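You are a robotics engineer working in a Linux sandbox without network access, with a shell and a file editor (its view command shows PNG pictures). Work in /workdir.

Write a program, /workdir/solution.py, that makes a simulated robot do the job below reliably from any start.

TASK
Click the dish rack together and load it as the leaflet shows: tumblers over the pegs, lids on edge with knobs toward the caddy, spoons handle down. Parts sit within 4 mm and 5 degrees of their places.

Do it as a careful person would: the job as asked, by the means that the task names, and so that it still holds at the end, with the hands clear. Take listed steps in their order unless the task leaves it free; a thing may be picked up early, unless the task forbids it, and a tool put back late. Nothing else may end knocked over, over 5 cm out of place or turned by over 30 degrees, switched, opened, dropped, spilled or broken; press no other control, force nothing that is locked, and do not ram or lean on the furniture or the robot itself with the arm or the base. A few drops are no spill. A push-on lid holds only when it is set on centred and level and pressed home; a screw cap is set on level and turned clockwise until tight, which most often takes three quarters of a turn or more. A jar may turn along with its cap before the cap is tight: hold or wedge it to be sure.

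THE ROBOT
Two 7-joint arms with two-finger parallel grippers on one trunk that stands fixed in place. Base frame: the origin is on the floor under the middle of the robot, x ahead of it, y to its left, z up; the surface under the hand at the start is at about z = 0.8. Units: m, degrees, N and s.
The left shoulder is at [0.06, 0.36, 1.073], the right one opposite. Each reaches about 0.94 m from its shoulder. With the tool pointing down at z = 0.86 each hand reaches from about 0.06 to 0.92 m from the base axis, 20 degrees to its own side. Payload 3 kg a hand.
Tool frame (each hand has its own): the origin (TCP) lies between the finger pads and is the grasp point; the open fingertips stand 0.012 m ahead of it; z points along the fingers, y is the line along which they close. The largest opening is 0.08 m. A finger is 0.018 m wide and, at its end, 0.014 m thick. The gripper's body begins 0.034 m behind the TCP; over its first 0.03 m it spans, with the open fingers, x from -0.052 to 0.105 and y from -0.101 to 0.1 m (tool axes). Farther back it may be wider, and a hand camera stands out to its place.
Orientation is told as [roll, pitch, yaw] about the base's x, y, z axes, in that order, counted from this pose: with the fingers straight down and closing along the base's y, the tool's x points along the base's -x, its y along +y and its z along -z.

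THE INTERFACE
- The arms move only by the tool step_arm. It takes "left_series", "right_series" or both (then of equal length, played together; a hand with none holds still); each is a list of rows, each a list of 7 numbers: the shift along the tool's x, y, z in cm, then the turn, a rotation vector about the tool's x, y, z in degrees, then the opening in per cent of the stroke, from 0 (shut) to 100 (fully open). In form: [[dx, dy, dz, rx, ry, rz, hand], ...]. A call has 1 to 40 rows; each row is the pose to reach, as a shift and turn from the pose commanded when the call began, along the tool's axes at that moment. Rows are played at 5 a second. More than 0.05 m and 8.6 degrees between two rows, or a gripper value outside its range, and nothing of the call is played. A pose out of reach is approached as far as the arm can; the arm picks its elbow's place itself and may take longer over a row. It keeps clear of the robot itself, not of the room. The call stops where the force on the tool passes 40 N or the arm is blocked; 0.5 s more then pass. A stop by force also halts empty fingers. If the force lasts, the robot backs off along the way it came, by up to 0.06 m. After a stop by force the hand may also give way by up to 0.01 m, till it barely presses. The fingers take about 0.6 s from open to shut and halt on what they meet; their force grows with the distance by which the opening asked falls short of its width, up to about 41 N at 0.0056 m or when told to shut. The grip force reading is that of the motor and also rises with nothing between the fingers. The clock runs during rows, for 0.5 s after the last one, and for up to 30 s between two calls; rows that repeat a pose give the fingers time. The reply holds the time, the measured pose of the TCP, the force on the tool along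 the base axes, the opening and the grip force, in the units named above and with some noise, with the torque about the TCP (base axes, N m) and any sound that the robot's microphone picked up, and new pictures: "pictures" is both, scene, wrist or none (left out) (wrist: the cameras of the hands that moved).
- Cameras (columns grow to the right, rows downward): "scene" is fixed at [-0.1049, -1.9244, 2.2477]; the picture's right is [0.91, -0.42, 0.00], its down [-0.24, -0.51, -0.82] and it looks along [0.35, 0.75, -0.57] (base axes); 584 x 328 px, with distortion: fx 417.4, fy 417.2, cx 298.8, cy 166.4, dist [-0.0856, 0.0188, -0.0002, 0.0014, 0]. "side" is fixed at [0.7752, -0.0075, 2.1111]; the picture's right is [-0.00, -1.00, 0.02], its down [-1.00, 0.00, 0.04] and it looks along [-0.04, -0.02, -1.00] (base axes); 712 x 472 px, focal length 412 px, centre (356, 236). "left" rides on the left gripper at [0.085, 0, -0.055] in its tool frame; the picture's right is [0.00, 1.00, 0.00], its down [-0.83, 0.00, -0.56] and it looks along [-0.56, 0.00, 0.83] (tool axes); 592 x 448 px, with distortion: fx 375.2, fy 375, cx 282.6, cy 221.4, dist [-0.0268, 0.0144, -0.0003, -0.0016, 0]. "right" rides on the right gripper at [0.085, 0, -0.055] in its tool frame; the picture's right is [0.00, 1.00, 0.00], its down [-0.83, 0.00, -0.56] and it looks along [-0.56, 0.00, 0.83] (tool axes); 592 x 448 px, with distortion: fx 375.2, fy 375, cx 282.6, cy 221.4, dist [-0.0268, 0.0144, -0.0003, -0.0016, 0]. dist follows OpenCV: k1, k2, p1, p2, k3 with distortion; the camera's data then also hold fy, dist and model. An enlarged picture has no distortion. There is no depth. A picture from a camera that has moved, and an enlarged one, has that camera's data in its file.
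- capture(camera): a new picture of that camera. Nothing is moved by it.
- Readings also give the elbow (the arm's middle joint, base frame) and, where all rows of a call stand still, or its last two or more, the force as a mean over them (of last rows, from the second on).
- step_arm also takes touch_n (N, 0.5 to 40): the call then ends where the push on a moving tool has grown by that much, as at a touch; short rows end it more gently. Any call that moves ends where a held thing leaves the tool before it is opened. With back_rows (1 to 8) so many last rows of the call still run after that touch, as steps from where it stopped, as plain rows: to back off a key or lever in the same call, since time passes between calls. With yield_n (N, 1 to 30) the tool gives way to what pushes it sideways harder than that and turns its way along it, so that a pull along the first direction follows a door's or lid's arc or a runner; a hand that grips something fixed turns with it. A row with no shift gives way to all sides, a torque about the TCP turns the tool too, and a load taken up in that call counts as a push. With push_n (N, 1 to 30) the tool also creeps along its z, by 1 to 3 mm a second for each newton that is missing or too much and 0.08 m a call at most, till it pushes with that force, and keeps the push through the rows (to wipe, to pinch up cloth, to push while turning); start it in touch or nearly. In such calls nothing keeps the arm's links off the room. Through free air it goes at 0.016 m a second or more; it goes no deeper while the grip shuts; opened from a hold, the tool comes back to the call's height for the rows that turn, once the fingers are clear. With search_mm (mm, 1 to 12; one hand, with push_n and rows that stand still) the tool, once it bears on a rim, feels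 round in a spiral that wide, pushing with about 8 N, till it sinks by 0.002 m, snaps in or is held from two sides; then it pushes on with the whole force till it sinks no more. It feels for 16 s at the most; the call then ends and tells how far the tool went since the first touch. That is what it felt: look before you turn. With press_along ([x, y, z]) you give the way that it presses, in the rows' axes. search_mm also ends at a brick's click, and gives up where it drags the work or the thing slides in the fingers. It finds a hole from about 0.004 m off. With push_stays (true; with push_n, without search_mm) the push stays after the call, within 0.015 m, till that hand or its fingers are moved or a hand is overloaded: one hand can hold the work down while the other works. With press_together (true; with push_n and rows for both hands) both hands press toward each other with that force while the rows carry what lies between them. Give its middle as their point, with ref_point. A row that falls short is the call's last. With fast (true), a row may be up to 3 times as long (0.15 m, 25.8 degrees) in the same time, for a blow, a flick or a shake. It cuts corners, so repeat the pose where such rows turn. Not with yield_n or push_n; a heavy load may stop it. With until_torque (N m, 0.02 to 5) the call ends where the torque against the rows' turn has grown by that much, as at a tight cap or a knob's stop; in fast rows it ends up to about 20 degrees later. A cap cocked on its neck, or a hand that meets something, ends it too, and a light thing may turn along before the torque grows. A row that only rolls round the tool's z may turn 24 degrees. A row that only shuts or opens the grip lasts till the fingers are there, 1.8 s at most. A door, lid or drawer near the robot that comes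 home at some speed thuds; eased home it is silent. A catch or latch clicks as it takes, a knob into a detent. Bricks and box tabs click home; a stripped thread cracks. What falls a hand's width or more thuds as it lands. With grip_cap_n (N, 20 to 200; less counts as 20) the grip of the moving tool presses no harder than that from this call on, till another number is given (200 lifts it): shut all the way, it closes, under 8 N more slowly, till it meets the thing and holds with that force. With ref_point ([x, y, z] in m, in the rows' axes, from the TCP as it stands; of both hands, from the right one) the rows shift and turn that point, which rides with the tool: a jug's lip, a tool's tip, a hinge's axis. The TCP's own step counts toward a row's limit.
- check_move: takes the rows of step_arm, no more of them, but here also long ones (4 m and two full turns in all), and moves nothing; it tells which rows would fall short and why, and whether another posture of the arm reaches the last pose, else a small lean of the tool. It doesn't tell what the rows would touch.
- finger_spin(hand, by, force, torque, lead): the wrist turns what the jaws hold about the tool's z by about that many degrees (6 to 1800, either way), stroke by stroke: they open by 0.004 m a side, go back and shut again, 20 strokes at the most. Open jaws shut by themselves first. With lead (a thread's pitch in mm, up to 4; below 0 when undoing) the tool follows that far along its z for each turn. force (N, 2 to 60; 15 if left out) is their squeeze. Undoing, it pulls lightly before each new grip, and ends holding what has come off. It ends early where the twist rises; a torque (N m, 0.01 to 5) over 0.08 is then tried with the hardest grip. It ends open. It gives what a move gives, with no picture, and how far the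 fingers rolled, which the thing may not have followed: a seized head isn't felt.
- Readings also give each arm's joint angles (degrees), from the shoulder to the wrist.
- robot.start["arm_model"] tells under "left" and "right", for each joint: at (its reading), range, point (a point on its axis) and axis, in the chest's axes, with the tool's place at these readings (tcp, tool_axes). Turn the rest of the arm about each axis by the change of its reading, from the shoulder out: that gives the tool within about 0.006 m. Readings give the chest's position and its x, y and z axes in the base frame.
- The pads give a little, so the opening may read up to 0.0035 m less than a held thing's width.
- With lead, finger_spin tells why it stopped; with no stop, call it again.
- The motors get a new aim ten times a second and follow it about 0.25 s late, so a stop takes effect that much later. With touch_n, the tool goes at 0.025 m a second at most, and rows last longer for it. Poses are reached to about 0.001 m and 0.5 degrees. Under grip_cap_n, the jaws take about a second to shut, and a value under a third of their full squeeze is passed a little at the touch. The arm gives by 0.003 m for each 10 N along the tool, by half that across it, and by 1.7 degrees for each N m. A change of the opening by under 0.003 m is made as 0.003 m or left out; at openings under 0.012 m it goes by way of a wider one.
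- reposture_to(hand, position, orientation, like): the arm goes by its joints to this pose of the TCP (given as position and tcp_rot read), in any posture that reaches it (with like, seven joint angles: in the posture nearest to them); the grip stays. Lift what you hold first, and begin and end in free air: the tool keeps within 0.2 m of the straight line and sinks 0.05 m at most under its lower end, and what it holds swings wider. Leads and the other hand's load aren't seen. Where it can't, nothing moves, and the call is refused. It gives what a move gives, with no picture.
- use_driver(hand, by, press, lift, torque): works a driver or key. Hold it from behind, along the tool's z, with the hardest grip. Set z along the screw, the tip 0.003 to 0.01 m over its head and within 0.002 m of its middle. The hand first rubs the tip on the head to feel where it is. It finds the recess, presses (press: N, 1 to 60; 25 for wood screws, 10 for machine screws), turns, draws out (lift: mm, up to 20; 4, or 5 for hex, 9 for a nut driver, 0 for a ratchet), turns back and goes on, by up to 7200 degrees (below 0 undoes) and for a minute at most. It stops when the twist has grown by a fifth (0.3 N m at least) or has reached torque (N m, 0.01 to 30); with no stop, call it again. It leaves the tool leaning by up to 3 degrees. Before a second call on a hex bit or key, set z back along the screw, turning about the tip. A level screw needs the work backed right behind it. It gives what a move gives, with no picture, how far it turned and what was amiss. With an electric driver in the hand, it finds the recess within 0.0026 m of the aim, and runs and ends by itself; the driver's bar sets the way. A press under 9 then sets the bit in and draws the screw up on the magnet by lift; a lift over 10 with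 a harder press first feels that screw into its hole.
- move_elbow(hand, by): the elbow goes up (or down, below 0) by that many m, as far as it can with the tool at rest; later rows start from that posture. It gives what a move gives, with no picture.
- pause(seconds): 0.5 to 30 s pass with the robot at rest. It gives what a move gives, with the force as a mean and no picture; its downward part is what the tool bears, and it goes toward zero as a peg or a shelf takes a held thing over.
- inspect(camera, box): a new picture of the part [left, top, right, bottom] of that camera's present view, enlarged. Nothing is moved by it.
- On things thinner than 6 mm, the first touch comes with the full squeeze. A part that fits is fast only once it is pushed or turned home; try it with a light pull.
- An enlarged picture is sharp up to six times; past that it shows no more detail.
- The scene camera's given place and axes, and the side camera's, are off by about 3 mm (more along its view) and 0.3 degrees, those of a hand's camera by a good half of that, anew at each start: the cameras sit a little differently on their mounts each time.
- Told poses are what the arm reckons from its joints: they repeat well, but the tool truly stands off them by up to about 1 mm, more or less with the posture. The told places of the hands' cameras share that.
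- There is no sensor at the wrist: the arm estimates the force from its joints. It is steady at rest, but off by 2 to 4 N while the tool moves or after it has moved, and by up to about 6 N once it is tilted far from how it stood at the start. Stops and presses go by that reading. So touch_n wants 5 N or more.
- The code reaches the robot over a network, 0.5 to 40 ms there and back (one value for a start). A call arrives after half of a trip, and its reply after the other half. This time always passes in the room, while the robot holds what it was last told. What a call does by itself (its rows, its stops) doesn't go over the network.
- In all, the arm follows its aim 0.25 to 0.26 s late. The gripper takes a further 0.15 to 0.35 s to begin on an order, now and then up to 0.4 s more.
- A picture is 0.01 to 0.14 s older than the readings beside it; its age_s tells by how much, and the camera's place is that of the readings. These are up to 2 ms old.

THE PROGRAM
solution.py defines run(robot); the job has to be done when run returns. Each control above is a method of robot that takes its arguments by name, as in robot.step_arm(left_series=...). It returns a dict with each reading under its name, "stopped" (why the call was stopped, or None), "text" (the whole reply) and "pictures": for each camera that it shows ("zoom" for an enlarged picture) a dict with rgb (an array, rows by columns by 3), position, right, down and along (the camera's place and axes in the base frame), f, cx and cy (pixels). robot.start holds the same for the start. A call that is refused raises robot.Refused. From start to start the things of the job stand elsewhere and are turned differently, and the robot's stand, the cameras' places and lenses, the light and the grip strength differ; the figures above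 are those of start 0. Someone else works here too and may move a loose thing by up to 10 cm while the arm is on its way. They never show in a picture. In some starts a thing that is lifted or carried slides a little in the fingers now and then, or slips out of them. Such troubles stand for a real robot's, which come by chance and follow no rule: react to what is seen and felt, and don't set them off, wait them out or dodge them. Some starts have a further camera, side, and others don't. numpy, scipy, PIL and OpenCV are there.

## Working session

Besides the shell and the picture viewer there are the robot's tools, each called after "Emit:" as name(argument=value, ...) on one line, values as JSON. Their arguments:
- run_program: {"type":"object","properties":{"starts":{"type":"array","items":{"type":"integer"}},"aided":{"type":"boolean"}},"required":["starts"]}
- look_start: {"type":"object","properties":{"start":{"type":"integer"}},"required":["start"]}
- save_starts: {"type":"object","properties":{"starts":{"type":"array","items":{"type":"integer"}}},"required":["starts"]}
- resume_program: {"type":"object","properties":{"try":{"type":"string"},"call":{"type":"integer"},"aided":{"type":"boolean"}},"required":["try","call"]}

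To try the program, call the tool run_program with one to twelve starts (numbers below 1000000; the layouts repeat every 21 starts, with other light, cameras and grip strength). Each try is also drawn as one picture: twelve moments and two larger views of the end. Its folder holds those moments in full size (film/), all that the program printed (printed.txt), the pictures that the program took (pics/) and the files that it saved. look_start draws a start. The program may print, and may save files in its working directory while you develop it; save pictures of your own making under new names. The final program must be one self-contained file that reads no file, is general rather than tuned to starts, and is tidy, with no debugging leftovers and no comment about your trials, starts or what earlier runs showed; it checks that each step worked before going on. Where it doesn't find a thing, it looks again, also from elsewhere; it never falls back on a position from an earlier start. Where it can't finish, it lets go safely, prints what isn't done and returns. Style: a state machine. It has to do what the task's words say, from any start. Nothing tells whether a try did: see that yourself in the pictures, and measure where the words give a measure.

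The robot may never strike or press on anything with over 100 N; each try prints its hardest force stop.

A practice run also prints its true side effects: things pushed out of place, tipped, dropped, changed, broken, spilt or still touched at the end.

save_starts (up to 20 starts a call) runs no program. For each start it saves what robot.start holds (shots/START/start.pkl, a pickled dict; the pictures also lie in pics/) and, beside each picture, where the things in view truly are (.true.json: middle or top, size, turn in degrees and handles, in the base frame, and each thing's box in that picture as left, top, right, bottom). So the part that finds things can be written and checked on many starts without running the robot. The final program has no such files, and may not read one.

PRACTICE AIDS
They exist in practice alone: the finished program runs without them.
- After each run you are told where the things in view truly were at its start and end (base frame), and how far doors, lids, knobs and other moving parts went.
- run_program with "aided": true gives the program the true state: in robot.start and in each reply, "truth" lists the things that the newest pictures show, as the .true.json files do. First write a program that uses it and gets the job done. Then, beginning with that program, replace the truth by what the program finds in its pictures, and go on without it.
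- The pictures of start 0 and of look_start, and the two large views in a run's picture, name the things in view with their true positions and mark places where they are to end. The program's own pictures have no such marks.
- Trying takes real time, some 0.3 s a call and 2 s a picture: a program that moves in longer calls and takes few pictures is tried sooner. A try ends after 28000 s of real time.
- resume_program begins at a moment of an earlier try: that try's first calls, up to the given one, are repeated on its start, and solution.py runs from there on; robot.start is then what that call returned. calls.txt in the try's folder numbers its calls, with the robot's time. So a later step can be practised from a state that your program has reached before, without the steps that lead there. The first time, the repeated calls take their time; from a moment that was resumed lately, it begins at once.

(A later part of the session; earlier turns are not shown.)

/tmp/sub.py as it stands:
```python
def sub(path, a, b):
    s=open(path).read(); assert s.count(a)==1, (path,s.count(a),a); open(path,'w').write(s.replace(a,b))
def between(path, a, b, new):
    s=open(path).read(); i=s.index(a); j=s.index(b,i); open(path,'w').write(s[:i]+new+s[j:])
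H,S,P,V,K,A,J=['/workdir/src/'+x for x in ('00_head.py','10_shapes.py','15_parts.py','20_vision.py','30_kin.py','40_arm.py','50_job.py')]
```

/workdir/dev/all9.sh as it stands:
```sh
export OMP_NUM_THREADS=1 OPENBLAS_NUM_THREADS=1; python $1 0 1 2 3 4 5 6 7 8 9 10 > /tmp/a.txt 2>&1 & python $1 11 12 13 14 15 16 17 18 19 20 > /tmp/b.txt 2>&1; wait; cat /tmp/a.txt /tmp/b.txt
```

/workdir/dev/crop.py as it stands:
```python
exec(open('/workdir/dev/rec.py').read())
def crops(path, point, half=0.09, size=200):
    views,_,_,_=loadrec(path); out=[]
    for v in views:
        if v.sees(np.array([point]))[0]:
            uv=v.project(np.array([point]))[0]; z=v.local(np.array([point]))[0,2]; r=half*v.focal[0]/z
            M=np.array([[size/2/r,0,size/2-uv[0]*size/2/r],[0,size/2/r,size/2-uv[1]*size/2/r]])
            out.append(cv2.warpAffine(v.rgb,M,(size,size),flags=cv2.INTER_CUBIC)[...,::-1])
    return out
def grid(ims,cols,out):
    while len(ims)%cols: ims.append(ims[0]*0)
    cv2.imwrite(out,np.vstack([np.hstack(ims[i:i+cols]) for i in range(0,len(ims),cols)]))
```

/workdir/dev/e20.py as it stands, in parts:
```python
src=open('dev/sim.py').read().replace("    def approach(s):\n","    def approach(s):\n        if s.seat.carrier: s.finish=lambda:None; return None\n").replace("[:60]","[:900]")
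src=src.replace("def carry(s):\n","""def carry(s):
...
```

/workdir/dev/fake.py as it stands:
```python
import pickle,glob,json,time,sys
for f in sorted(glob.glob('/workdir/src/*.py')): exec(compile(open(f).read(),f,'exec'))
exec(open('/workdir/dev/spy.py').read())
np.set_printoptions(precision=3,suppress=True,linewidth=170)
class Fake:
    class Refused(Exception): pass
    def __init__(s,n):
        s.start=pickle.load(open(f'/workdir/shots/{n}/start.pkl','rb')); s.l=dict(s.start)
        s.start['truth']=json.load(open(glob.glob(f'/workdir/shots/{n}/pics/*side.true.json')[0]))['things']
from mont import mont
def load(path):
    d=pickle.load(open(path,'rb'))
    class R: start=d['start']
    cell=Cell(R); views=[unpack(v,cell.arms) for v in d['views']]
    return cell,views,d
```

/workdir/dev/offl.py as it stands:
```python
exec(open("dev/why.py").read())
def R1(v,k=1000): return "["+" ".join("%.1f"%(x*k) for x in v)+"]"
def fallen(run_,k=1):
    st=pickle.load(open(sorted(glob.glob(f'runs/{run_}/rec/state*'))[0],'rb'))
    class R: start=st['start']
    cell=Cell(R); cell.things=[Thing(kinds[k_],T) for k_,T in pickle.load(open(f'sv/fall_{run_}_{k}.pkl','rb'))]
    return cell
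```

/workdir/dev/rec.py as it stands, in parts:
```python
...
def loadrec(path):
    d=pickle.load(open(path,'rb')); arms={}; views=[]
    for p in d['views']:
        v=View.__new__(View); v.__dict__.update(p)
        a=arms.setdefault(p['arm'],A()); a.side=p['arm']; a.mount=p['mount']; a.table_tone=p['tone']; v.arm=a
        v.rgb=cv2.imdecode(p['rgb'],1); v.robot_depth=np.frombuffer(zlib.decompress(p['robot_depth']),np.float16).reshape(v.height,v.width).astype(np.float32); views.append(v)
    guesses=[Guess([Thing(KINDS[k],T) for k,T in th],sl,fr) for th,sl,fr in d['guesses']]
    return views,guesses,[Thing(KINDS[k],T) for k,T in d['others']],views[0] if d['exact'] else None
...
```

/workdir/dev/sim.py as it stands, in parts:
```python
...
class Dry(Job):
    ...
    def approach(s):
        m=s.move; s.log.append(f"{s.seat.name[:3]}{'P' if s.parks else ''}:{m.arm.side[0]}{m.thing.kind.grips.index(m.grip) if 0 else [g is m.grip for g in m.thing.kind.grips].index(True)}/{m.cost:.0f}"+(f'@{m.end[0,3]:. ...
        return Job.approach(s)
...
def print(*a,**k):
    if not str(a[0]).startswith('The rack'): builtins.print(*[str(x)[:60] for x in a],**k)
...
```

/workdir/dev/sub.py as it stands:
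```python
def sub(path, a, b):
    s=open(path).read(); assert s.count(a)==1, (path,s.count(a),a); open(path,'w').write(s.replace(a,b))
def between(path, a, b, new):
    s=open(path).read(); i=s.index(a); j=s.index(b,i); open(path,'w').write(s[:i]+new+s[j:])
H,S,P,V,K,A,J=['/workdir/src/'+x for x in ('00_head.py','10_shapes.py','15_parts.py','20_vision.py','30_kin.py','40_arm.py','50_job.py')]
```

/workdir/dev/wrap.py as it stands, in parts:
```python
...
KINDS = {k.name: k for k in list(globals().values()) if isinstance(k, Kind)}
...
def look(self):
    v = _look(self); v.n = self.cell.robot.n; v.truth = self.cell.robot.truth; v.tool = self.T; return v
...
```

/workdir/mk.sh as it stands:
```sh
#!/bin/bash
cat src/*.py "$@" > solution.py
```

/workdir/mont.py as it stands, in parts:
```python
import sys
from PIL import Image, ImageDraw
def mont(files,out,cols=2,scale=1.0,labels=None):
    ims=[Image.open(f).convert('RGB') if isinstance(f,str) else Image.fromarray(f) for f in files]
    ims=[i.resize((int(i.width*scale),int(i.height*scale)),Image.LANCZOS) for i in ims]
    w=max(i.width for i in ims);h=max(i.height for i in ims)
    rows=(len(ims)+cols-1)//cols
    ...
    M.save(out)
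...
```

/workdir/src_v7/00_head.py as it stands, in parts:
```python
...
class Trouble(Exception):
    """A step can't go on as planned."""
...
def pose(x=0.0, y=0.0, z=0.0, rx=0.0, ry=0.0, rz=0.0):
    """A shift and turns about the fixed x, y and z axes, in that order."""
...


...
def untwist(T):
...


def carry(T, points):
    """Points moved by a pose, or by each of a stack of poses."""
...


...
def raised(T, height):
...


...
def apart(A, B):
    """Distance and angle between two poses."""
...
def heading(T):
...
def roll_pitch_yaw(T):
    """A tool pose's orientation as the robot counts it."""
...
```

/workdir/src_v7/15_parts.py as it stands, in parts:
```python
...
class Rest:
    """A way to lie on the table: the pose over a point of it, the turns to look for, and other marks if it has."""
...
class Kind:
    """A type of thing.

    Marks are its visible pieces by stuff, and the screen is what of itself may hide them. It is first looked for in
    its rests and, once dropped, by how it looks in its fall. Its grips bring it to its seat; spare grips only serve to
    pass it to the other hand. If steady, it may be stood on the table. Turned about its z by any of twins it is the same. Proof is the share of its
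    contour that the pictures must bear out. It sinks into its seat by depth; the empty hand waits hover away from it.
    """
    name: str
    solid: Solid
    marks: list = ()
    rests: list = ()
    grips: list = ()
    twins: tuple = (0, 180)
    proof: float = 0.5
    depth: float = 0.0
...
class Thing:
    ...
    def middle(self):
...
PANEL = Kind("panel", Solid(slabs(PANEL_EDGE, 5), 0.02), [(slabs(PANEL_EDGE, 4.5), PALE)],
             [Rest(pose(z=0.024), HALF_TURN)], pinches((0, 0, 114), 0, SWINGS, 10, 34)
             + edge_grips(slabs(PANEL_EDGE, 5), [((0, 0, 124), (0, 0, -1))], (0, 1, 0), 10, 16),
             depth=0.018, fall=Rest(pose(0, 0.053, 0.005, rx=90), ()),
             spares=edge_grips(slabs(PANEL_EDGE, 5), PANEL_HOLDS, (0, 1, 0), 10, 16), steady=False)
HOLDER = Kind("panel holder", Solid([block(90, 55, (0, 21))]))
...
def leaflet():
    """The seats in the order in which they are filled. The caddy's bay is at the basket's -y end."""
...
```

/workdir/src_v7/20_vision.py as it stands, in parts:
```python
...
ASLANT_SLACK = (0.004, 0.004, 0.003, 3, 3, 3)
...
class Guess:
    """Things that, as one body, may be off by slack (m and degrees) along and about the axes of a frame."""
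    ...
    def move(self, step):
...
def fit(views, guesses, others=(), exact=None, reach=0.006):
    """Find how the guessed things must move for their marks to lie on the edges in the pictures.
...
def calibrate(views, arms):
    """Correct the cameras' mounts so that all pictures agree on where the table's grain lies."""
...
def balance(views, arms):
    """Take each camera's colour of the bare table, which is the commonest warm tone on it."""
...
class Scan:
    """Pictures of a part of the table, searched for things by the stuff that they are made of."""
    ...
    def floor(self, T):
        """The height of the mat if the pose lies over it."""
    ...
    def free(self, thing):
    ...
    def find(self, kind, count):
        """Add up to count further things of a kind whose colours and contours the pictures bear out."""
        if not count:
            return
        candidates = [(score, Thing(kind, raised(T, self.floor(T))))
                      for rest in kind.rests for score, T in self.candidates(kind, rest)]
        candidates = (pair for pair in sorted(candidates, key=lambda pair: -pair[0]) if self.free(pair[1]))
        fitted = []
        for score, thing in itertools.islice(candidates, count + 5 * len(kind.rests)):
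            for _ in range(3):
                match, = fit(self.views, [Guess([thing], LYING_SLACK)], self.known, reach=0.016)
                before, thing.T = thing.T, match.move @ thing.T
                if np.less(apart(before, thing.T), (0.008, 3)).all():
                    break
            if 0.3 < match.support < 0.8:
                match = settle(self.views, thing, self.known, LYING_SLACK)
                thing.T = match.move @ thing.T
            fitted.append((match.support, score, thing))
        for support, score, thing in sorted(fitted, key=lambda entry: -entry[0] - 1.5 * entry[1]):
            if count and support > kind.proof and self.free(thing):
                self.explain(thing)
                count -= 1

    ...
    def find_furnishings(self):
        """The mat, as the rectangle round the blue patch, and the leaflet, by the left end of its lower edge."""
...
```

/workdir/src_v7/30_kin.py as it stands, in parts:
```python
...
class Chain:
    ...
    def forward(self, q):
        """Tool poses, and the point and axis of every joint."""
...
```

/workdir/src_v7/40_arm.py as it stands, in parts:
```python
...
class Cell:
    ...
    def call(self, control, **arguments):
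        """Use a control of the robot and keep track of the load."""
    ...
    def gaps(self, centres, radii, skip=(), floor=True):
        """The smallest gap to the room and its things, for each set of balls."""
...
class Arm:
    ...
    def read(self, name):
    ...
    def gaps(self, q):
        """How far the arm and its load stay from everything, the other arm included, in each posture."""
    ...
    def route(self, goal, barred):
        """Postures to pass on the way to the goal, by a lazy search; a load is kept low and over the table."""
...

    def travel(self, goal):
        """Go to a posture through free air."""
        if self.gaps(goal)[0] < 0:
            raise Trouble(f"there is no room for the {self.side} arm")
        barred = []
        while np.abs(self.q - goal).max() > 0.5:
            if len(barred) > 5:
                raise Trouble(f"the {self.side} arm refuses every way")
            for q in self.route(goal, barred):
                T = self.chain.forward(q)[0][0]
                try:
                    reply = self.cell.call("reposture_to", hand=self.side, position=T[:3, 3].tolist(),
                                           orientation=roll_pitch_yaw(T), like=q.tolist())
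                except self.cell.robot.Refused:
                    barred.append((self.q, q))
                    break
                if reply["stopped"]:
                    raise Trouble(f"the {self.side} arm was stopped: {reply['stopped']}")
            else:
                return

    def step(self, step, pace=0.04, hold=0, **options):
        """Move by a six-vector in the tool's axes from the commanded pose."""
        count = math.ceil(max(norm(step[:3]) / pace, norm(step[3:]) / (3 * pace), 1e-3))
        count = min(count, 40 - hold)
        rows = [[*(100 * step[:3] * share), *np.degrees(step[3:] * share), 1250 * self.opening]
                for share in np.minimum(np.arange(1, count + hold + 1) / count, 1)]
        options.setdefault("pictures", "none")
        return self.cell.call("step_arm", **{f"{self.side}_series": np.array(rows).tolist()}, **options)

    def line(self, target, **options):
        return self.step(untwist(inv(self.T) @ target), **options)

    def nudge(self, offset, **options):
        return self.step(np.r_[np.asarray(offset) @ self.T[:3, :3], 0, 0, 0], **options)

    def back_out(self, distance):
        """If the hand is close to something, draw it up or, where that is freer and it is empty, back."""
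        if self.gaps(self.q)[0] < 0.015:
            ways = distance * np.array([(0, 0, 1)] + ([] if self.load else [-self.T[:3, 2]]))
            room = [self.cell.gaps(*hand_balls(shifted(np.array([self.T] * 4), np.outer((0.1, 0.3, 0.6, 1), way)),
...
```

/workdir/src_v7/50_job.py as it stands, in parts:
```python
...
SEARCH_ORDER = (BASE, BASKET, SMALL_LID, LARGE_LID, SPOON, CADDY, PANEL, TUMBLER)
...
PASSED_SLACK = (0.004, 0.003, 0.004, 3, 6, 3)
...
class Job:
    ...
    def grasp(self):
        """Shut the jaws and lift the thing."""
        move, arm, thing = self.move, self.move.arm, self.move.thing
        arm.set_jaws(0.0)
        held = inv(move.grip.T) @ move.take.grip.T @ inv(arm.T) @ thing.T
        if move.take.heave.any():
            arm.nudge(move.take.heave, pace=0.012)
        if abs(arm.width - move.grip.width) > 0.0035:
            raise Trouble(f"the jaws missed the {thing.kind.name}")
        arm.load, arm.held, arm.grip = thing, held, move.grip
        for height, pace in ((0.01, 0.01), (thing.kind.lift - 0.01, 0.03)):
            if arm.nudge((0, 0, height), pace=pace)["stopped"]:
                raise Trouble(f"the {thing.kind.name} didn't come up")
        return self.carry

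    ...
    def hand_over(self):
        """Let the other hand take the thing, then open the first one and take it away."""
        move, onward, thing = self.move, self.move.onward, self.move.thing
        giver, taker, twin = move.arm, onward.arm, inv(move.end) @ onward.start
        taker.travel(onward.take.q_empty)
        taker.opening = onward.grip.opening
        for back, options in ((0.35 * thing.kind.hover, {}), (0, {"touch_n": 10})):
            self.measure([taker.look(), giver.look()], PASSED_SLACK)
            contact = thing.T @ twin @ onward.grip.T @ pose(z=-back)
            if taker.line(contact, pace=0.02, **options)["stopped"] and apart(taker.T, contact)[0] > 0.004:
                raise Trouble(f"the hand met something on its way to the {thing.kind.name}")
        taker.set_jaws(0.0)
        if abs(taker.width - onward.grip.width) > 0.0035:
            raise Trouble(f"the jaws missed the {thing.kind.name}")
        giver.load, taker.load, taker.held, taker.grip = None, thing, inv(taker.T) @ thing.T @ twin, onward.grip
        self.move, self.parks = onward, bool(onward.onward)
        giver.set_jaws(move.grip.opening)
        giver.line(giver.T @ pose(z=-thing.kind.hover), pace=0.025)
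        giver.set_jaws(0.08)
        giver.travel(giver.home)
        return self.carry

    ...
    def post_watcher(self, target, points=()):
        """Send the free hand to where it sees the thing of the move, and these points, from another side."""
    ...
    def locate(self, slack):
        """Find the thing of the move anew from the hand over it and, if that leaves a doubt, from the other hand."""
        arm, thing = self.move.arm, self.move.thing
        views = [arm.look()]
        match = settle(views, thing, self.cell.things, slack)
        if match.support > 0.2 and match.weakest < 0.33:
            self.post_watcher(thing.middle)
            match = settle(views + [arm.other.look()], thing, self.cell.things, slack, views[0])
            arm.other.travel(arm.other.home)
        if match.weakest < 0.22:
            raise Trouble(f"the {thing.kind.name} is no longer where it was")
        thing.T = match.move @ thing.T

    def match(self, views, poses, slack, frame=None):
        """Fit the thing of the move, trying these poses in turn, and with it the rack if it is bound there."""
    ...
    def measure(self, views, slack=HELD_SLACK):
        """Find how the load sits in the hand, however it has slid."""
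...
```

```bash
cd /workdir && grep -l REFUSED runs/03[1-6]_*/log.txt; f=$(grep -l "refuses every" runs/036_*/log.txt); echo $f; grep -n -B14 -A22 -m1 REFUSED $f | cut -c1-200; cat $(dirname $f)/printed.txt
```

```text
runs/031_start0/log.txt
runs/031_start1/log.txt
runs/031_start19/log.txt
runs/031_start20/log.txt
runs/031_start23/log.txt
runs/031_start25/log.txt
runs/031_start26/log.txt
runs/031_start31/log.txt
runs/031_start35/log.txt
runs/031_start8/log.txt
runs/032_start12/log.txt
runs/032_start2/log.txt
runs/035_start12/log.txt
runs/035_start5/log.txt
runs/036_start2/log.txt
runs/036_start3/log.txt
runs/036_start2/log.txt
147-  #153 t=279.3 r step p=[0.6278, -0.0242, 1.0973] r=[65.1, 51.0, -36.1] F=[-0.1, 0.3, 0.7] w=0.0337
148-    fit@154 hand_over panel [-0.5 0.7 -1.8] [0.1 -0.4 -0.2] s=0.77 n=28
149-    fit@154 hand_over panel [-1.3 0.9 -2.9] [0.3 3.9 -0.2] s=0.73 n=32
150-    fit@154 hand_over panel [-0.0 0.6 -1.4] [0.1 -4.9 -0.2] s=0.79 n=35
151-    fit@154 hand_over panel [-1.2 0.9 -2.2] [0.3 8.1 -0.1] s=0.69 n=28
152-    fit@154 hand_over panel [0.6 0.6 -1.7] [0.1 -7.7 -0.2] s=0.77 n=28
153-    fit@154 hand_over panel [-0.7 0.2 -1.9] [0.1 -0.4 -0.1] s=0.75 n=19
154-  #156 t=281.9 r step p=[0.6374, 0.0087, 1.0885] r=[64.5, 51.4, -36.6] F=[-1.3, 0.6, 0.3] w=0.0337
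155-  #157 t=283.0 r step p=[0.6371, 0.0097, 1.0881] r=[64.3, 51.3, -36.6] F=[-1.8, 0.4, 0.0] w=0.0101
156-  #158 t=284.1 l step p=[0.6601, 0.1428, 1.0714] r=[-98.0, 55.3, -14.4] F=[-0.4, -0.4, -1.7] w=0.0259
157-  #159 t=286.4 l step p=[0.6731, 0.2405, 1.0632] r=[-98.0, 55.3, -14.4] F=[-3.0, -0.1, -0.9] w=0.0259
158-  #160 t=287.9 l step p=[0.6731, 0.2405, 1.0631] r=[-98.0, 55.3, -14.4] F=[-3.0, -0.1, -0.9] w=0.0797
159-  #161 t=290.8 l repo p=[0.3719, 0.4984, 1.249] r=[0.0, -10.2, 24.0] F=[-0.5, 0.6, 0.2] w=0.0797
160-STATE carry end panel 1
161:  REFUSED reposture_to it found no way there; nothing moved
162-  #162 t=292.2 r repo p=[0.6821, 0.0312, 1.0742] r=[64.4, 51.4, -36.7] F=[-1.8, 0.6, 0.1] w=0.0101
163-  REFUSED reposture_to it found no way there; nothing moved
164-  #163 t=293.4 r repo p=[0.7049, 0.0422, 1.023] r=[64.3, 51.4, -36.7] F=[-1.7, 0.6, 0.2] w=0.0101
165-  REFUSED reposture_to it found no way there; nothing moved
166-  #164 t=294.4 r repo p=[0.7164, 0.0484, 0.9975] r=[64.4, 51.4, -36.7] F=[-0.7, 1.3, 1.9] w=0.0101
167-  REFUSED reposture_to it found no way there; nothing moved
168-  #165 t=296.0 r repo p=[0.6025, 0.0342, 0.991] r=[42.2, 28.3, -31.4] F=[0.9, 0.9, -0.9] w=0.0101
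169-  REFUSED reposture_to it found no way there; nothing moved
170-  REFUSED reposture_to it found no way there; nothing moved
171-TROUBLE the right arm refuses every way
172-STATE recover end panel 1
173-STATE carry end panel 1
174-  #166 t=299.7 r repo p=[0.5862, -0.1552, 0.9751] r=[17.2, 6.2, 53.3] F=[-1.6, 0.9, 0.5] w=0.0101
175-  #167 t=302.3 r repo p=[0.5353, 0.1692, 0.991] r=[0.0, 29.9, 149.8] F=[-1.0, -0.7, 1.8] w=0.0101
176-STATE set_down end panel 1
177-    fit@168 set_down panel [-0.2 -0.8 0.6] [-0.3 -1.3 0.0] s=0.90 n=1
178-  #169 t=304.0 r step p=[0.5355, 0.1704, 0.9637] r=[-0.7, 31.3, 149.9] F=[-1.7, -0.2, 0.6] w=0.0101
179-  #170 t=306.5 r step p=[0.5352, 0.1695, 0.9373] r=[-0.5, 31.4, 150.0] F=[-0.4, -1.2, 6.1] w=0.0101
180-STATE release end panel 1
181-  #171 t=308.0 r step p=[0.5354, 0.1694, 0.9372] r=[-0.5, 31.3, 150.0] F=[-1.5, -0.3, 2.1] w=0.034
182-  #172 t=309.5 r step p=[0.5347, 0.1697, 1.0355] r=[-0.4, 31.2, 150.0] F=[-0.2, -0.5, 0.7] w=0.034
183-  #173 t=310.8 r step p=[0.5348, 0.1696, 1.0355] r=[-0.4, 31.3, 150.0] F=[-0.2, -0.5, 0.9] w=0.0799
survey 1 missing []
DROP end panel 1 leg 1/1 share 0.14 [642.6 289.2 998.9]
carry: the panel has left the hand
survey 2 missing ['panel']
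survey 3 missing []
#138 end panel 1 HAND l39/11 scoop55 [653.0 213.9 824.5] [690.1 70.7 1019.3]
#165 end panel 1 carry: the right arm refuses every way
survey 4 missing []
#211 end panel 1 l9/2 [525.5 305.4 876.3] [758.5 76.8 829.0]
Not done: tumbler 1, tumbler 2, tumbler 3, tumbler 4, tumbler 5, tumbler 6, basket, lid 1, lid 2, lid 3, lid 4, caddy, spoon 1, spoon 2, spoon 3, spoon 4, spoon 5
calls 278 sim 467.1 real 822
```

```bash
cd /workdir && for f in runs/031_*/log.txt; do echo "== $f"; awk '/^STATE/{st=$0} /REFUSED/{print st, "|", substr(prev,1,90)} {if ($0 ~ /^  #/) prev=$0}' $f; done | cut -c1-150 | head -70
```

```text
== runs/031_start0/log.txt
STATE survey tumbler 6 |   #338 t=540.3 l repo p=[0.4252, 0.3796, 1.1611] r=[0.1, 16.3, -0.3] F=[1.2, 0.4, -0.8] w=
STATE carry lid 1 |   #454 t=723.3 r repo p=[0.8347, -0.2772, 1.134] r=[5.1, -12.1, -35.7] F=[0.1, 0.1, -2.0] 
STATE carry lid 1 |   #454 t=723.3 r repo p=[0.8347, -0.2772, 1.134] r=[5.1, -12.1, -35.7] F=[0.1, 0.1, -2.0] 
STATE carry lid 1 |   #454 t=723.3 r repo p=[0.8347, -0.2772, 1.134] r=[5.1, -12.1, -35.7] F=[0.1, 0.1, -2.0] 
STATE carry lid 1 |   #455 t=724.9 r repo p=[0.8026, -0.083, 1.1277] r=[5.1, -12.0, -35.6] F=[-2.1, 0.3, -2.7]
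STATE carry lid 1 |   #455 t=724.9 r repo p=[0.8026, -0.083, 1.1277] r=[5.1, -12.0, -35.6] F=[-2.1, 0.3, -2.7]
STATE carry lid 1 |   #455 t=724.9 r repo p=[0.8026, -0.083, 1.1277] r=[5.1, -12.0, -35.6] F=[-2.1, 0.3, -2.7]
STATE carry lid 1 |   #516 t=828.5 r repo p=[0.8354, -0.2762, 1.1349] r=[5.0, -12.2, -35.0] F=[0.3, -0.4, -0.7
STATE approach caddy |   #609 t=947.8 l repo p=[0.3717, 0.4987, 1.2485] r=[0.0, -10.0, 24.0] F=[1.0, -1.4, -0.8] 
STATE carry spoon 5 |   #750 t=1171.3 r step p=[0.5362, 0.0227, 0.9277] r=[-0.5, 0.6, 5.6] F=[0.2, 0.2, 0.1] w=0
STATE carry spoon 5 |   #751 t=1172.6 r repo p=[0.5355, 0.0234, 0.9723] r=[-0.6, 0.6, 5.6] F=[-0.6, -1.5, -1.0] 
STATE carry spoon 5 |   #751 t=1172.6 r repo p=[0.5355, 0.0234, 0.9723] r=[-0.6, 0.6, 5.6] F=[-0.6, -1.5, -1.0] 
STATE carry spoon 5 |   #752 t=1174.1 r repo p=[0.5352, 0.0233, 1.0156] r=[-0.6, 0.6, 5.7] F=[-1.4, -0.6, -1.6] 
== runs/031_start1/log.txt
STATE approach spoon 2 |   #599 t=897.1 l repo p=[0.3724, 0.4987, 1.2488] r=[-0.1, -9.9, 24.0] F=[-0.8, -1.3, -0.7]
STATE carry spoon 4 |   #662 t=994.4 r step p=[0.55, -0.0412, 0.9288] r=[-0.2, 0.8, -7.9] F=[1.3, 1.0, 0.1] w=0.
== runs/031_start19/log.txt
STATE approach end panel 1 |   #46 t=86.7 r step p=[0.6725, -0.0797, 0.9277] r=[-1.1, -14.9, 89.6] F=[1.1, -1.5, -1.7] 
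STATE survey caddy |   #799 t=1118.7 r repo p=[0.4505, -0.5883, 1.1606] r=[0.0, 16.3, -24.9] F=[1.1, -1.8, -1.9
== runs/031_start20/log.txt
STATE survey base |   #6 t=10.6 l repo p=[0.626, 0.2888, 1.133] r=[-0.3, 64.3, -170.4] F=[2.4, 0.6, 3.6] w=0.0
STATE carry spoon 3 |   #505 t=689.9 r step p=[0.5294, -0.1147, 0.9275] r=[0.1, 1.4, -2.2] F=[-1.1, 0.1, 1.3] w=
STATE carry spoon 5 |   #605 t=846.1 r step p=[0.5444, 0.0342, 0.9291] r=[0.2, 0.2, -4.9] F=[1.3, 0.8, 1.0] w=0.
== runs/031_start23/log.txt
STATE carry spoon 3 |   #506 t=722.2 r step p=[0.5219, -0.0449, 0.9287] r=[-0.4, 0.6, -1.2] F=[-0.4, 0.8, 0.6] w
STATE carry spoon 4 |   #534 t=764.3 r step p=[0.5212, 0.0247, 0.9289] r=[-0.3, 0.8, 4.8] F=[0.1, 0.7, -0.4] w=0
== runs/031_start25/log.txt
STATE carry spoon 3 |   #500 t=692.2 r step p=[0.5085, -0.1546, 0.9288] r=[0.0, 0.3, -6.7] F=[1.2, 1.9, -0.6] w=
STATE carry spoon 4 |   #527 t=740.0 r step p=[0.5182, -0.0892, 0.9284] r=[0.0, 0.6, 1.4] F=[0.1, -0.7, -0.5] w=
== runs/031_start26/log.txt
STATE survey base |   #6 t=10.9 l repo p=[0.6259, 0.2882, 1.1324] r=[-0.4, 64.1, -170.5] F=[-0.1, 0.8, 0.7] w=
STATE carry lid 1 |   #352 t=515.6 r step p=[0.8449, -0.3286, 0.9033] r=[-2.2, -31.3, 45.5] F=[-1.3, -0.7, -2.
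STATE carry lid 1 |   #353 t=517.3 r repo p=[0.8445, -0.3302, 0.9471] r=[-2.1, -31.3, 45.6] F=[-1.3, -1.5, -2.
STATE carry lid 1 |   #353 t=517.3 r repo p=[0.8445, -0.3302, 0.9471] r=[-2.1, -31.3, 45.6] F=[-1.3, -1.5, -2.
STATE carry lid 1 |   #354 t=518.6 r repo p=[0.8445, -0.33, 0.9903] r=[-2.1, -31.3, 45.5] F=[-1.4, -2.1, -2.3]
STATE carry lid 1 |   #354 t=518.6 r repo p=[0.8445, -0.33, 0.9903] r=[-2.1, -31.3, 45.5] F=[-1.4, -2.1, -2.3]
STATE carry spoon 4 |   #566 t=829.4 r step p=[0.5277, -0.0473, 0.9296] r=[0.2, 0.9, 3.9] F=[0.1, -1.1, -0.9] w=
== runs/031_start31/log.txt
STATE carry spoon 4 |   #670 t=1000.5 r step p=[0.5321, -0.044, 0.9294] r=[-0.3, 0.7, 5.0] F=[-1.5, -0.5, -1.2] 
== runs/031_start35/log.txt
STATE carry spoon 4 |   #575 t=821.6 r step p=[0.5441, -0.0904, 0.9278] r=[-0.2, 0.7, -3.2] F=[2.5, -1.1, -0.2] 
== runs/031_start6/log.txt
== runs/031_start7/log.txt
== runs/031_start8/log.txt
STATE carry spoon 3 |   #661 t=974.3 r step p=[0.5181, -0.0318, 0.9292] r=[0.3, 0.8, 3.9] F=[1.7, 0.2, -0.4] w=0
STATE carry spoon 5 |   #718 t=1075.5 r step p=[0.5182, 0.0345, 0.9285] r=[-0.3, 0.8, -8.1] F=[1.6, 0.3, -0.3] w
```

```bash
cd /workdir && cat > /tmp/p1.py <<'EOF'
exec(open('/workdir/dev/sub.py').read())
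between(J, "        held = inv(move.grip.T) @ move.take.grip.T", "        arm.load, arm.held, arm.grip = thing, held, move.grip", '''        held, excess = inv(arm.T) @ thing.T, arm.width - move.grip.width
        if move.take.heave.any():
            arm.nudge(move.take.heave, pace=0.012)
            held, excess = inv(move.grip.T), min(arm.width - move.grip.width, 0)
        if abs(excess) > 0.0035:
            raise Trouble(f"the jaws missed the {thing.kind.name}")
''')
sub(J, '''        taker.travel(onward.take.q_empty)
''', '''        self.post_watcher(thing.middle)
        self.measure([giver.look(), taker.look()], PASSED_SLACK)
        taker.travel(onward.take.q_empty)
''')
between(A, "    def travel(self, goal):", "    def line(self, target", '''    def travel(self, goal):
        """Go to a posture through free air; if the robot refuses one way after another, the tool is led by rows."""
        if self.gaps(goal)[0] < 0:
            raise Trouble(f"there is no room for the {self.side} arm")
        barred = []
        while np.abs(self.q - goal).max() > 0.5:
            by_rows = len(barred) > 3
            for q in self.route(goal, [] if by_rows else barred):
                T = self.chain.forward(q)[0][0]
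                try:
                    stopped = self.cell.call("reposture_to", hand=self.side, position=T[:3, 3].tolist(),
                                             orientation=roll_pitch_yaw(T), like=q.tolist())["stopped"]
                except self.cell.robot.Refused:
                    if not by_rows:
                        barred.append((self.q, q))
                        break
                    stopped = self.trace(q)
                if stopped:
                    raise Trouble(f"the {self.side} arm was stopped: {stopped}")
            else:
                return

    def trace(self, goal):
        """Lead the tool along the way that it takes if the joints go straight to a posture; tells what stopped it."""
        stages = np.linspace(self.q, goal, int(np.abs(goal - self.q).sum() / 110) + 2)
        for a, b in zip(stages, stages[1:]):
            poses = self.chain.forward(np.linspace(a, b, 41))[0]
            stopped = self.play([untwist(inv(poses[0]) @ T) for T in poses[1:]])["stopped"]
            if stopped or apart(self.T, poses[-1])[0] > 0.02:
                return stopped or "it fell short"
        return None

    def play(self, steps, **options):
        """Move through six-vectors, all counted in the tool's axes from the commanded pose."""
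        rows = np.array([[*(100 * step[:3]), *np.degrees(step[3:]), 1250 * self.opening] for step in steps])
        return self.cell.call("step_arm", **{f"{self.side}_series": rows.tolist()}, pictures="none", **options)

    def step(self, step, pace=0.04, hold=0, **options):
        count = min(math.ceil(max(norm(step[:3]) / pace, norm(step[3:]) / (3 * pace), 1e-3)), 40 - hold)
        return self.play(np.outer(np.minimum(np.arange(1, count + hold + 1) / count, 1), step), **options)

''')
EOF
python /tmp/p1.py && ./mk.sh dev/wrap.py && OMP_NUM_THREADS=1 python dev/svw.py 036_start3:2:0.70,0.10 036_start5:2:0.68,0.05 && grep -A1 "^survey [34]" runs/036_start3/log.txt runs/036_start5/log.txt | grep -o "panel[^ ]* [^ ]* [^ ]*"
```

```text
036_start3:2:0.70,0.10 []
036_start5:2:0.68,0.05 []
panel holder[509.8 187.6
panel[474.8 194.0 877.2]80
panel[860.0 -794.8 877.0]124
panel holder[509.8 187.6
panel[676.8 124.1 822.8]1
panel holder[567.4 222.2
panel[528.5 213.1 876.4]104
panel[860.2 -797.2 877.0]124
panel holder[567.4 222.2
panel[760.1 116.5 885.2]0
panel[702.5 252.7 807.0]111
```

View /workdir/v/c.png

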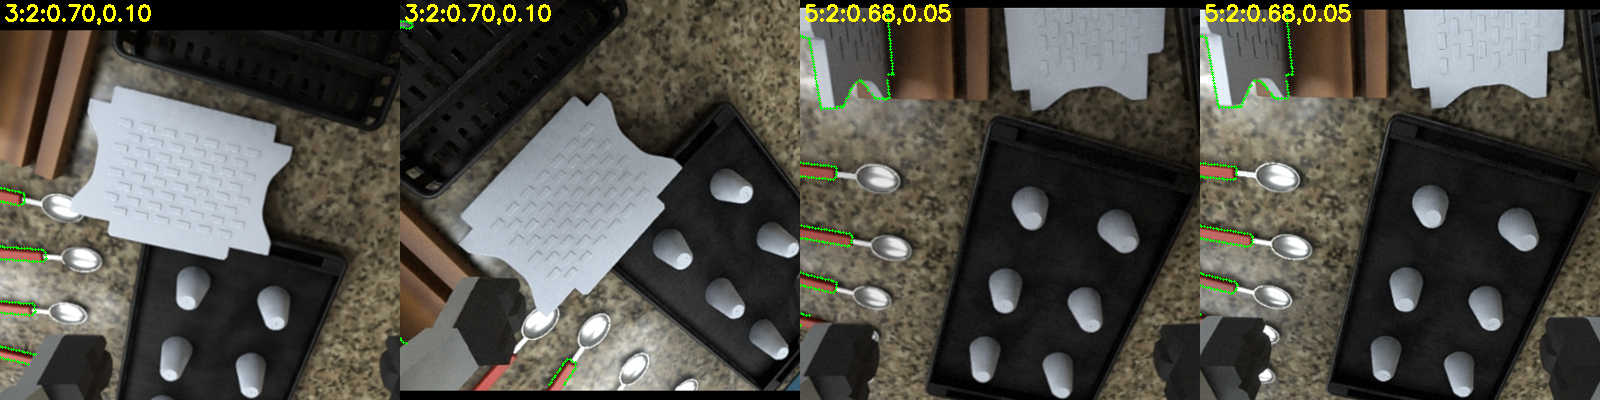

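```bash
cd /workdir && OMP_NUM_THREADS=1 python dev/svw.py 036_start3:2:0.86,-0.79 036_start5:2:0.86,-0.79; python - <<'EOF'
import json,glob
import numpy as np
ys=[]
for f in glob.glob('/workdir/shots/*/pics/*.true.json'):
    d=json.load(open(f))
    items=d if isinstance(d,list) else d.get('things',d)
    for t in items:
        p=t.get('middle') or t.get('top')
        ys.append((t['name'],p[0],p[1]))
import collections
g=collections.defaultdict(list)
for n,x,y in ys: g[' '.join(w for w in n.split() if not w.isdigit())].append((x,y))
for n,v in g.items():
    v=np.array(v); print(n[:50],len(v),v.min(0).round(2),v.max(0).round(2))
EOF
```

```text
036_start3:2:0.86,-0.79 []
036_start5:2:0.86,-0.79 []Traceback (most recent call last):
  File "<stdin>", line 9, in <module>
TypeError: 'NoneType' object is not subscriptable
```

View /workdir/v/c.png

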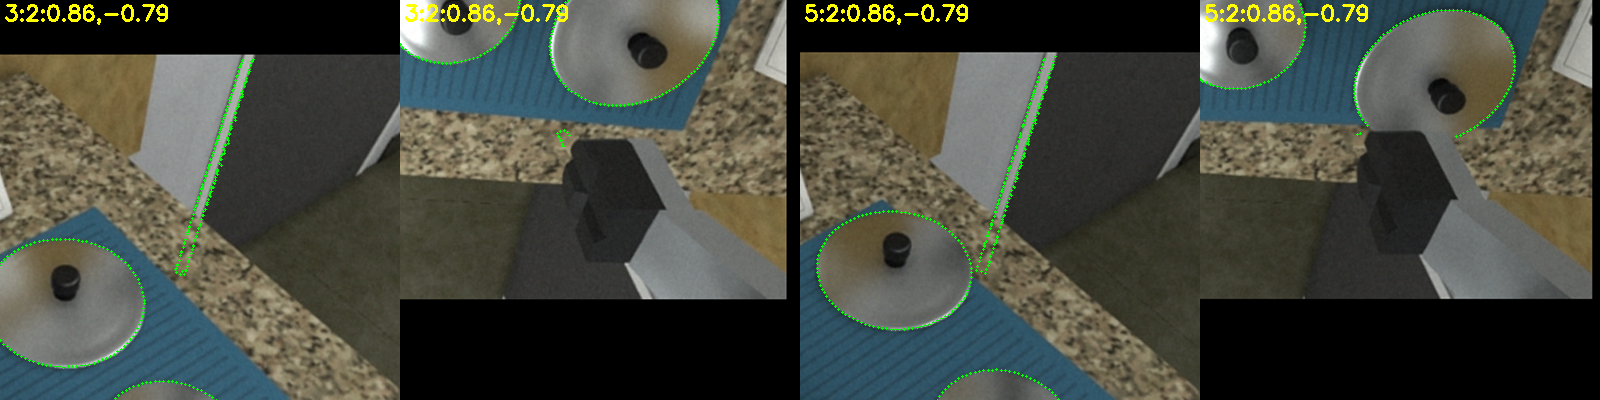

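```bash
cd /workdir && OMP_NUM_THREADS=1 python - <<'EOF'
exec(open('/workdir/dev/crop.py').read())
import collections
g=collections.defaultdict(list)
for n in range(21):
    for k,T in pickle.load(open(f'sv/found{n}.pkl','rb')):
        c=carry(T,KINDS[k].solid.corners); g[k].append([*Thing(KINDS[k],T).middle[:2],*c.min(0)[:2],*c.max(0)[:2]])
for k,v in g.items():
    v=np.array(v); print(k,'mid',v[:,:2].min(0).round(2),v[:,:2].max(0).round(2),'ext',v[:,2:4].min(0).round(2),v[:,4:].max(0).round(2))
EOF
cat dev/all_find.py | head -30
```

```text
mat mid [ 0.67 -0.61] [ 0.71 -0.43] ext [ 0.4  -0.81] [ 0.97 -0.23]
leaflet on its stand mid [ 1.07 -0.61] [ 1.1  -0.38] ext [ 0.96 -0.86] [ 1.21 -0.12]
base mid [ 0.73 -0.19] [ 0.88 -0.  ] ext [ 0.61 -0.37] [1.09 0.18]
basket mid [0.73 0.21] [0.95 0.42] ext [0.61 0.04] [1.16 0.63]
small lid mid [ 0.66 -0.76] [ 0.72 -0.33] ext [ 0.6  -0.82] [ 0.78 -0.27]
large lid mid [ 0.84 -0.7 ] [ 0.89 -0.33] ext [ 0.76 -0.78] [ 0.96 -0.25]
spoon mid [ 0.48 -0.35] [0.6  0.15] ext [ 0.4  -0.36] [0.68 0.16]
caddy mid [0.42 0.32] [0.67 0.49] ext [0.4  0.22] [0.71 0.57]
panel mid [0.48 0.09] [0.64 0.32] ext [ 0.45 -0.01] [0.67 0.42]
tumbler mid [ 0.45 -0.72] [ 0.59 -0.32] ext [ 0.42 -0.75] [ 0.62 -0.29]
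exec(open('dev/fake.py').read())
for s in map(int,sys.argv[1:]):
    cell,views,d=load(f'sv/{s}.pkl'); t=time.time(); balance(views,cell.arms); calibrate(views,cell.arms); scan=Scan(views); tr=[from_truth(x) for x in d['truth']]
    scan.find_furnishings(); err=0; miss=[]
    for kind in SEARCH_ORDER:
        n=sum(x.kind is kind for x in leaflet()); scan.find(kind,n,kind.rests); f=[x for x in scan.known if x.kind is kind]
        if len(f)<n: miss.append(kind.name)
        for x in tr:
            if x.kind is kind: err=max(err,min([norm(x.middle-th.middle)+(kind is BASKET)*apart(x.T,th.T)[1]/1e3 for th in f],default=1))
    print(s,'%.0fs e=%.1f'%(time.time()-t,err*1000),miss,(carry(inv(scan.known[0].T),scan.known[1].T[:3,3])*1000).round(),(scan.known[1].T[:2,3]*1000).round(),flush=True)
    pickle.dump([(t.kind.name,t.T) for t in scan.known],open(f'sv/found{s}.pkl','wb'))
```

```bash
cd /workdir && cat > dev/weak.py <<'EOF'
exec(open('/workdir/dev/crop.py').read())
import collections
def stats(views,things):
    return [(t.kind.name,fit(views,[Guess([t],ASLANT_SLACK)],things)[0]) for t in things if t.kind.grips]
for a in ('036_start3:2','036_start5:2'):
    r,k=a.split(':'); path=sorted(glob.glob(f'runs/{r}/rec/*survey*'))[int(k)]; m=int(path[-15:-11]); views=loadrec(path)[0]
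    d=pickle.load(open([p for p in sorted(glob.glob(f'runs/{r}/rec/state*')) if int(p[-8:-4])>m][0],'rb'))
    things=[Thing(KINDS[k_],T) for k_,T in d['things']]
    print(a,[(n,round(m.support,2),round(m.weakest,2)) for n,m in stats(views,things) if n=='panel'])
g=collections.defaultdict(list)
for r in sorted(glob.glob('runs/03[0-6]_start*'))[::2]:
    ps=sorted(glob.glob(f'{r}/rec/*survey*'))
    if not ps or int(ps[0][-15:-11])>10: continue
    views=loadrec(ps[0])[0]; st=sorted(glob.glob(f'{r}/rec/state*'))
    if not st: continue
    d=pickle.load(open(st[0],'rb'))
    for n,m in stats(views,[Thing(KINDS[k_],T) for k_,T in d['things']]): g[n].append((m.support,m.weakest))
for n,v in g.items(): v=np.array(v); print(n,len(v),np.sort(v[:,0])[:4].round(2),np.sort(v[:,1])[:4].round(2))
EOF
OMP_NUM_THREADS=1 python dev/weak.py
```

```text
036_start3:2 [('panel', np.float64(0.79), np.float64(0.72)), ('panel', np.float64(0.7), np.float64(0.42))]
036_start5:2 [('panel', np.float64(0.83), np.float64(0.58)), ('panel', np.float64(0.74), np.float64(0.14))]
base 19 [0.79 0.8  0.8  0.81] [0.71 0.72 0.73 0.73]
basket 19 [0.81 0.82 0.84 0.85] [0.68 0.71 0.74 0.75]
small lid 38 [0.88 0.89 0.89 0.89] [0.86 0.87 0.87 0.87]
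large lid 38 [0.89 0.94 0.94 0.94] [0.87 0.89 0.91 0.91]
spoon 95 [0.67 0.68 0.68 0.68] [0.42 0.43 0.46 0.46]
caddy 19 [0.98 0.98 0.99 0.99] [0.95 0.95 0.96 0.96]
panel 38 [0.81 0.83 0.83 0.83] [0.64 0.66 0.73 0.76]
tumbler 114 [0.58 0.59 0.59 0.59] [0.51 0.52 0.53 0.53]
```

```bash
cd /workdir && cat > /tmp/p2.py <<'EOF'
exec(open('/workdir/dev/sub.py').read())
sub(V, '''            fitted.append((match.support, score, thing))
        for support, score, thing in sorted(fitted, key=lambda entry: -entry[0] - 1.5 * entry[1]):
            if count and support > kind.proof and self.free(thing):
''', '''            if min(match.support, match.weakest + 0.15) > kind.proof:
                fitted.append((match.support + 1.5 * score, thing))
        for _, thing in sorted(fitted, key=lambda pair: -pair[0]):
            if count and self.free(thing):
''')
sub(P, "             depth=0.018, fall=Rest(pose(0, 0.053", "             proof=0.65, depth=0.018, fall=Rest(pose(0, 0.053")
EOF
python /tmp/p2.py && ./mk.sh dev/wrap.py && sed -i 's/scan.find(kind,n,kind.rests)/scan.find(kind,n)/' dev/all_find.py && cat dev/fake.py | head -30 && bash dev/all9.sh dev/all_find.py
```

```text
import pickle,glob,json,time,sys
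for f in sorted(glob.glob('/workdir/src/*.py')): exec(compile(open(f).read(),f,'exec'))
exec(open('/workdir/dev/spy.py').read())
np.set_printoptions(precision=3,suppress=True,linewidth=170)
class Fake:
    class Refused(Exception): pass
    def __init__(s,n):
        s.start=pickle.load(open(f'/workdir/shots/{n}/start.pkl','rb')); s.l=dict(s.start)
        s.start['truth']=json.load(open(glob.glob(f'/workdir/shots/{n}/pics/*side.true.json')[0]))['things']
from mont import mont
def load(path):
    d=pickle.load(open(path,'rb'))
    class R: start=d['start']
    cell=Cell(R); views=[unpack(v,cell.arms) for v in d['views']]
    return cell,views,d
0 43s e=1.5 [] [286. 290.   0.] [ 980. -215.]
1 41s e=2.6 [] [285. 356.   0.] [ 975. -180.]
2 40s e=2.0 [] [296. 338.   0.] [ 975. -150.]
3 37s e=2.3 [] [296. 315.   0.] [ 985. -215.]
4 39s e=2.0 [] [292. 306.   0.] [ 980. -265.]
5 35s e=2.8 [] [312. 307.   0.] [ 980. -215.]
6 36s e=2.3 [] [295. 237.   0.] [ 970. -360.]
7 39s e=2.5 [] [302. 291.   0.] [ 980. -215.]
8 34s e=2.0 [] [281. 318.   0.] [ 970. -185.]
9 40s e=2.8 [] [298. 283.   0.] [ 980. -215.]
10 35s e=2.7 [] [307. 335.   0.] [ 970. -210.]
11 46s e=2.1 [] [305. 269.   0.] [ 985. -290.]
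12 42s e=2.9 [] [300. 265.   0.] [ 980. -180.]
13 42s e=2.0 [] [313. 287.   0.] [ 975. -130.]
14 43s e=2.5 [] [287. 313.   0.] [ 970. -245.]
15 45s e=2.1 [] [321. 302.   0.] [ 980. -290.]
16 43s e=2.1 [] [307. 337.   0.] [ 985. -175.]
17 44s e=1.4 [] [283. 269.   0.] [ 975. -250.]
18 41s e=3.3 [] [306. 299.   0.] [ 980. -215.]
19 40s e=2.5 [] [282. 252.   0.] [ 995. -215.]
20 40s e=1.7 ['panel'] [290. 307.   0.] [ 980. -200.]
```

```bash
cd /workdir && cat > /tmp/t.py <<'EOF'
exec(open('dev/fake.py').read())
cell,views,d=load('sv/20.pkl'); balance(views,cell.arms); calibrate(views,cell.arms); scan=Scan(views); scan.find_furnishings()
_fit=fit
for kind in SEARCH_ORDER:
    n=sum(x.kind is kind for x in leaflet())
    if kind is PANEL:
        def fit(v,g,*a,**k):
            m=_fit(v,g,*a,**k); print(g[0].things[0].middle,round(heading(g[0].things[0].T)),round(m[0].support,2),round(m[0].weakest,2)); return m
    scan.find(kind,n)
    if kind is PANEL: break
print([t.middle for t in scan.known if t.kind is PANEL])
EOF
OMP_NUM_THREADS=1 python /tmp/t.py
```

```text
[0.515 0.23  0.877] 66 0.8 0.79
[0.515 0.231 0.877] 64 0.8 0.8
[0.515 0.231 0.877] 64 0.82 0.79
[0.575 0.2   0.877] 66 0.63 0.61
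[0.579 0.2   0.877] 64 0.64 0.62
[0.579 0.2   0.877] 64 0.66 0.62
[ 0.805 -0.79   0.877] 126 0.23 0.16
[ 0.803 -0.8    0.877] 126 0.38 0.2
[ 0.798 -0.802  0.877] 129 0.42 0.16
[ 0.799 -0.801  0.877] 128 0.42 0.2
[ 0.799 -0.801  0.877] 128 0.42 0.22
[0.38  0.55  0.877] 81 0.13 0.0
[0.388 0.55  0.877] 91 0.13 0.1
[ 0.85  -0.79   0.877] 156 0.18 0.15
[0.38  0.505 0.877] 96 0.14 0.11
[0.389 0.506 0.877] 91 0.15 0.11
[ 0.87  -0.785  0.877] 141 0.17 0.01
[array([0.515, 0.231, 0.877])]
```

```bash
cd /workdir && cat > /tmp/p3.py <<'EOF'
exec(open('/workdir/dev/sub.py').read())
sub(P, "             proof=0.65, depth=0.018, fall=Rest(pose(0, 0.053", "             depth=0.018, fall=Rest(pose(0, 0.053")
sub(V, '''        candidates = [(score, Thing(kind, raised(T, self.floor(T))))
                      for rest in kind.rests for score, T in self.candidates(kind, rest)]
''', '''        holders = [] if kind.steady else [thing.T for thing in self.known if thing.kind is HOLDER]
        candidates = [(score, Thing(kind, raised(T, self.floor(T))))
                      for rest in kind.rests for score, T in self.candidates(kind, rest)
                      if all(apart(T, holder)[0] < 0.2 for holder in holders)]
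''')
sub(P, '''    pass it to the other hand. If steady, it may be stood on the table. Turned about its z by any of twins it is the same. Proof is the share of its
    contour that the pictures must bear out. It sinks into its seat by depth; the empty hand waits hover away from it.
''', '''    pass it to the other hand. Unless steady, it stands only in a holder. Turned about its z by any of twins it is the
    same. Proof is the share of its contour that the pictures must bear out. It sinks into its seat by depth; the empty
    hand waits hover away from it.
''')
EOF
python /tmp/p3.py && OMP_NUM_THREADS=1 python dev/all_find.py 20 && cat dev/plan_fall.py && ls sv/fall_*
```

```text
20 47s e=1.7 [] [290. 307.   0.] [ 980. -200.]
exec(open("dev/offl.py").read())
def seated(cell):
    seats=leaflet()
    seats[0].thing=of(cell,BASE)[0]
    for s in seats[1:]:
        if not s.carrier.thing: continue
        for t in of(cell,s.kind):
            if norm(t.middle-carry(s.T,s.kind.solid.middle))<0.012: s.thing=t
    return seats
def plan(name):
    r,k=name.rsplit('_',1); cell=fallen(r,k); seats=seated(cell); rack=[s.thing for s in seats if s.thing]; seat=[s for s in seats if not s.thing][0]
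    for a in cell.arms: cell.reading={**cell.reading,a.side+'_joint angles':a.home}
    goals=[seat.T@e for e in seat.entries]
    for th in [t for t in of(cell,seat.kind) if t not in rack and t.fallen]:
        t0=time.time(); gs=[*th.kind.grips,*th.kind.spares]; idx=lambda g:[x is g for x in gs].index(True)
        hs=[halts(a,th,gs,[th.T]) for a in cell.arms]; d=cheapest(cell,th,th.kind.grips,goals); m=by_way_of_hand(cell,th,goals); p=by_way_of_table(cell,th,goals)
        print(name,seat.name,R1(th.middle),'tilt %.0f'%angle(th.T[:3,1]*np.sign(th.T[2,1]),(0,0,1)),[len(h) for h in hs],'direct',d and round(d.cost,1),'table',p and round(p.cost,1),'hand',m and f"{m.cost:.1f} {m.arm.side[0]}{idx(m.grip)}->{idx(m.onward.grip)}->{m.onward.onward and idx(m.last.grip)} sc{apart(m.take.grip.T,m.grip.T)[1]:.0f} {R1(carry(m.end,th.kind.solid.middle))}",'%.0fs'%(time.time()-t0),flush=True)
if __name__=='__main__' and sys.argv[0].endswith('plan_fall.py'):
    for name in sys.argv[1:]: plan(name)
sv/fall_031_start19_1.pkl
sv/fall_031_start7_3.pkl
sv/fall_032_start0_1.pkl
sv/fall_032_start10_1.pkl
sv/fall_032_start11_1.pkl
sv/fall_032_start12_1.pkl
sv/fall_032_start1_1.pkl
sv/fall_032_start2_1.pkl
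sv/fall_032_start3_1.pkl
sv/fall_032_start4_1.pkl
sv/fall_032_start5_1.pkl
sv/fall_032_start6_1.pkl
sv/fall_032_start8_1.pkl
sv/fall_035_start0_1.pkl
sv/fall_035_start10_1.pkl
sv/fall_035_start12_1.pkl
sv/fall_035_start12_2.pkl
sv/fall_035_start1_1.pkl
sv/fall_035_start2_2.pkl
sv/fall_035_start2_4.pkl
sv/fall_035_start3_1.pkl
sv/fall_035_start3_2.pkl
sv/fall_035_start5_1.pkl
```

```bash
cd /workdir && python - <<'EOF'
exec(open('/workdir/dev/sub.py').read())
sub('dev/sim.py', "{m.thing.kind.grips.index(m.grip) if 0 else [g is m.grip for g in m.thing.kind.grips].index(True)}", "{[g is m.grip for g in [*m.thing.kind.grips,*m.thing.kind.spares]].index(True)}")
EOF
time bash dev/all9.sh dev/sim.py
```

```text
Still running in the background as job /tmp/bash_jobs.1000/1ef27bff896e (pid 10514).
```

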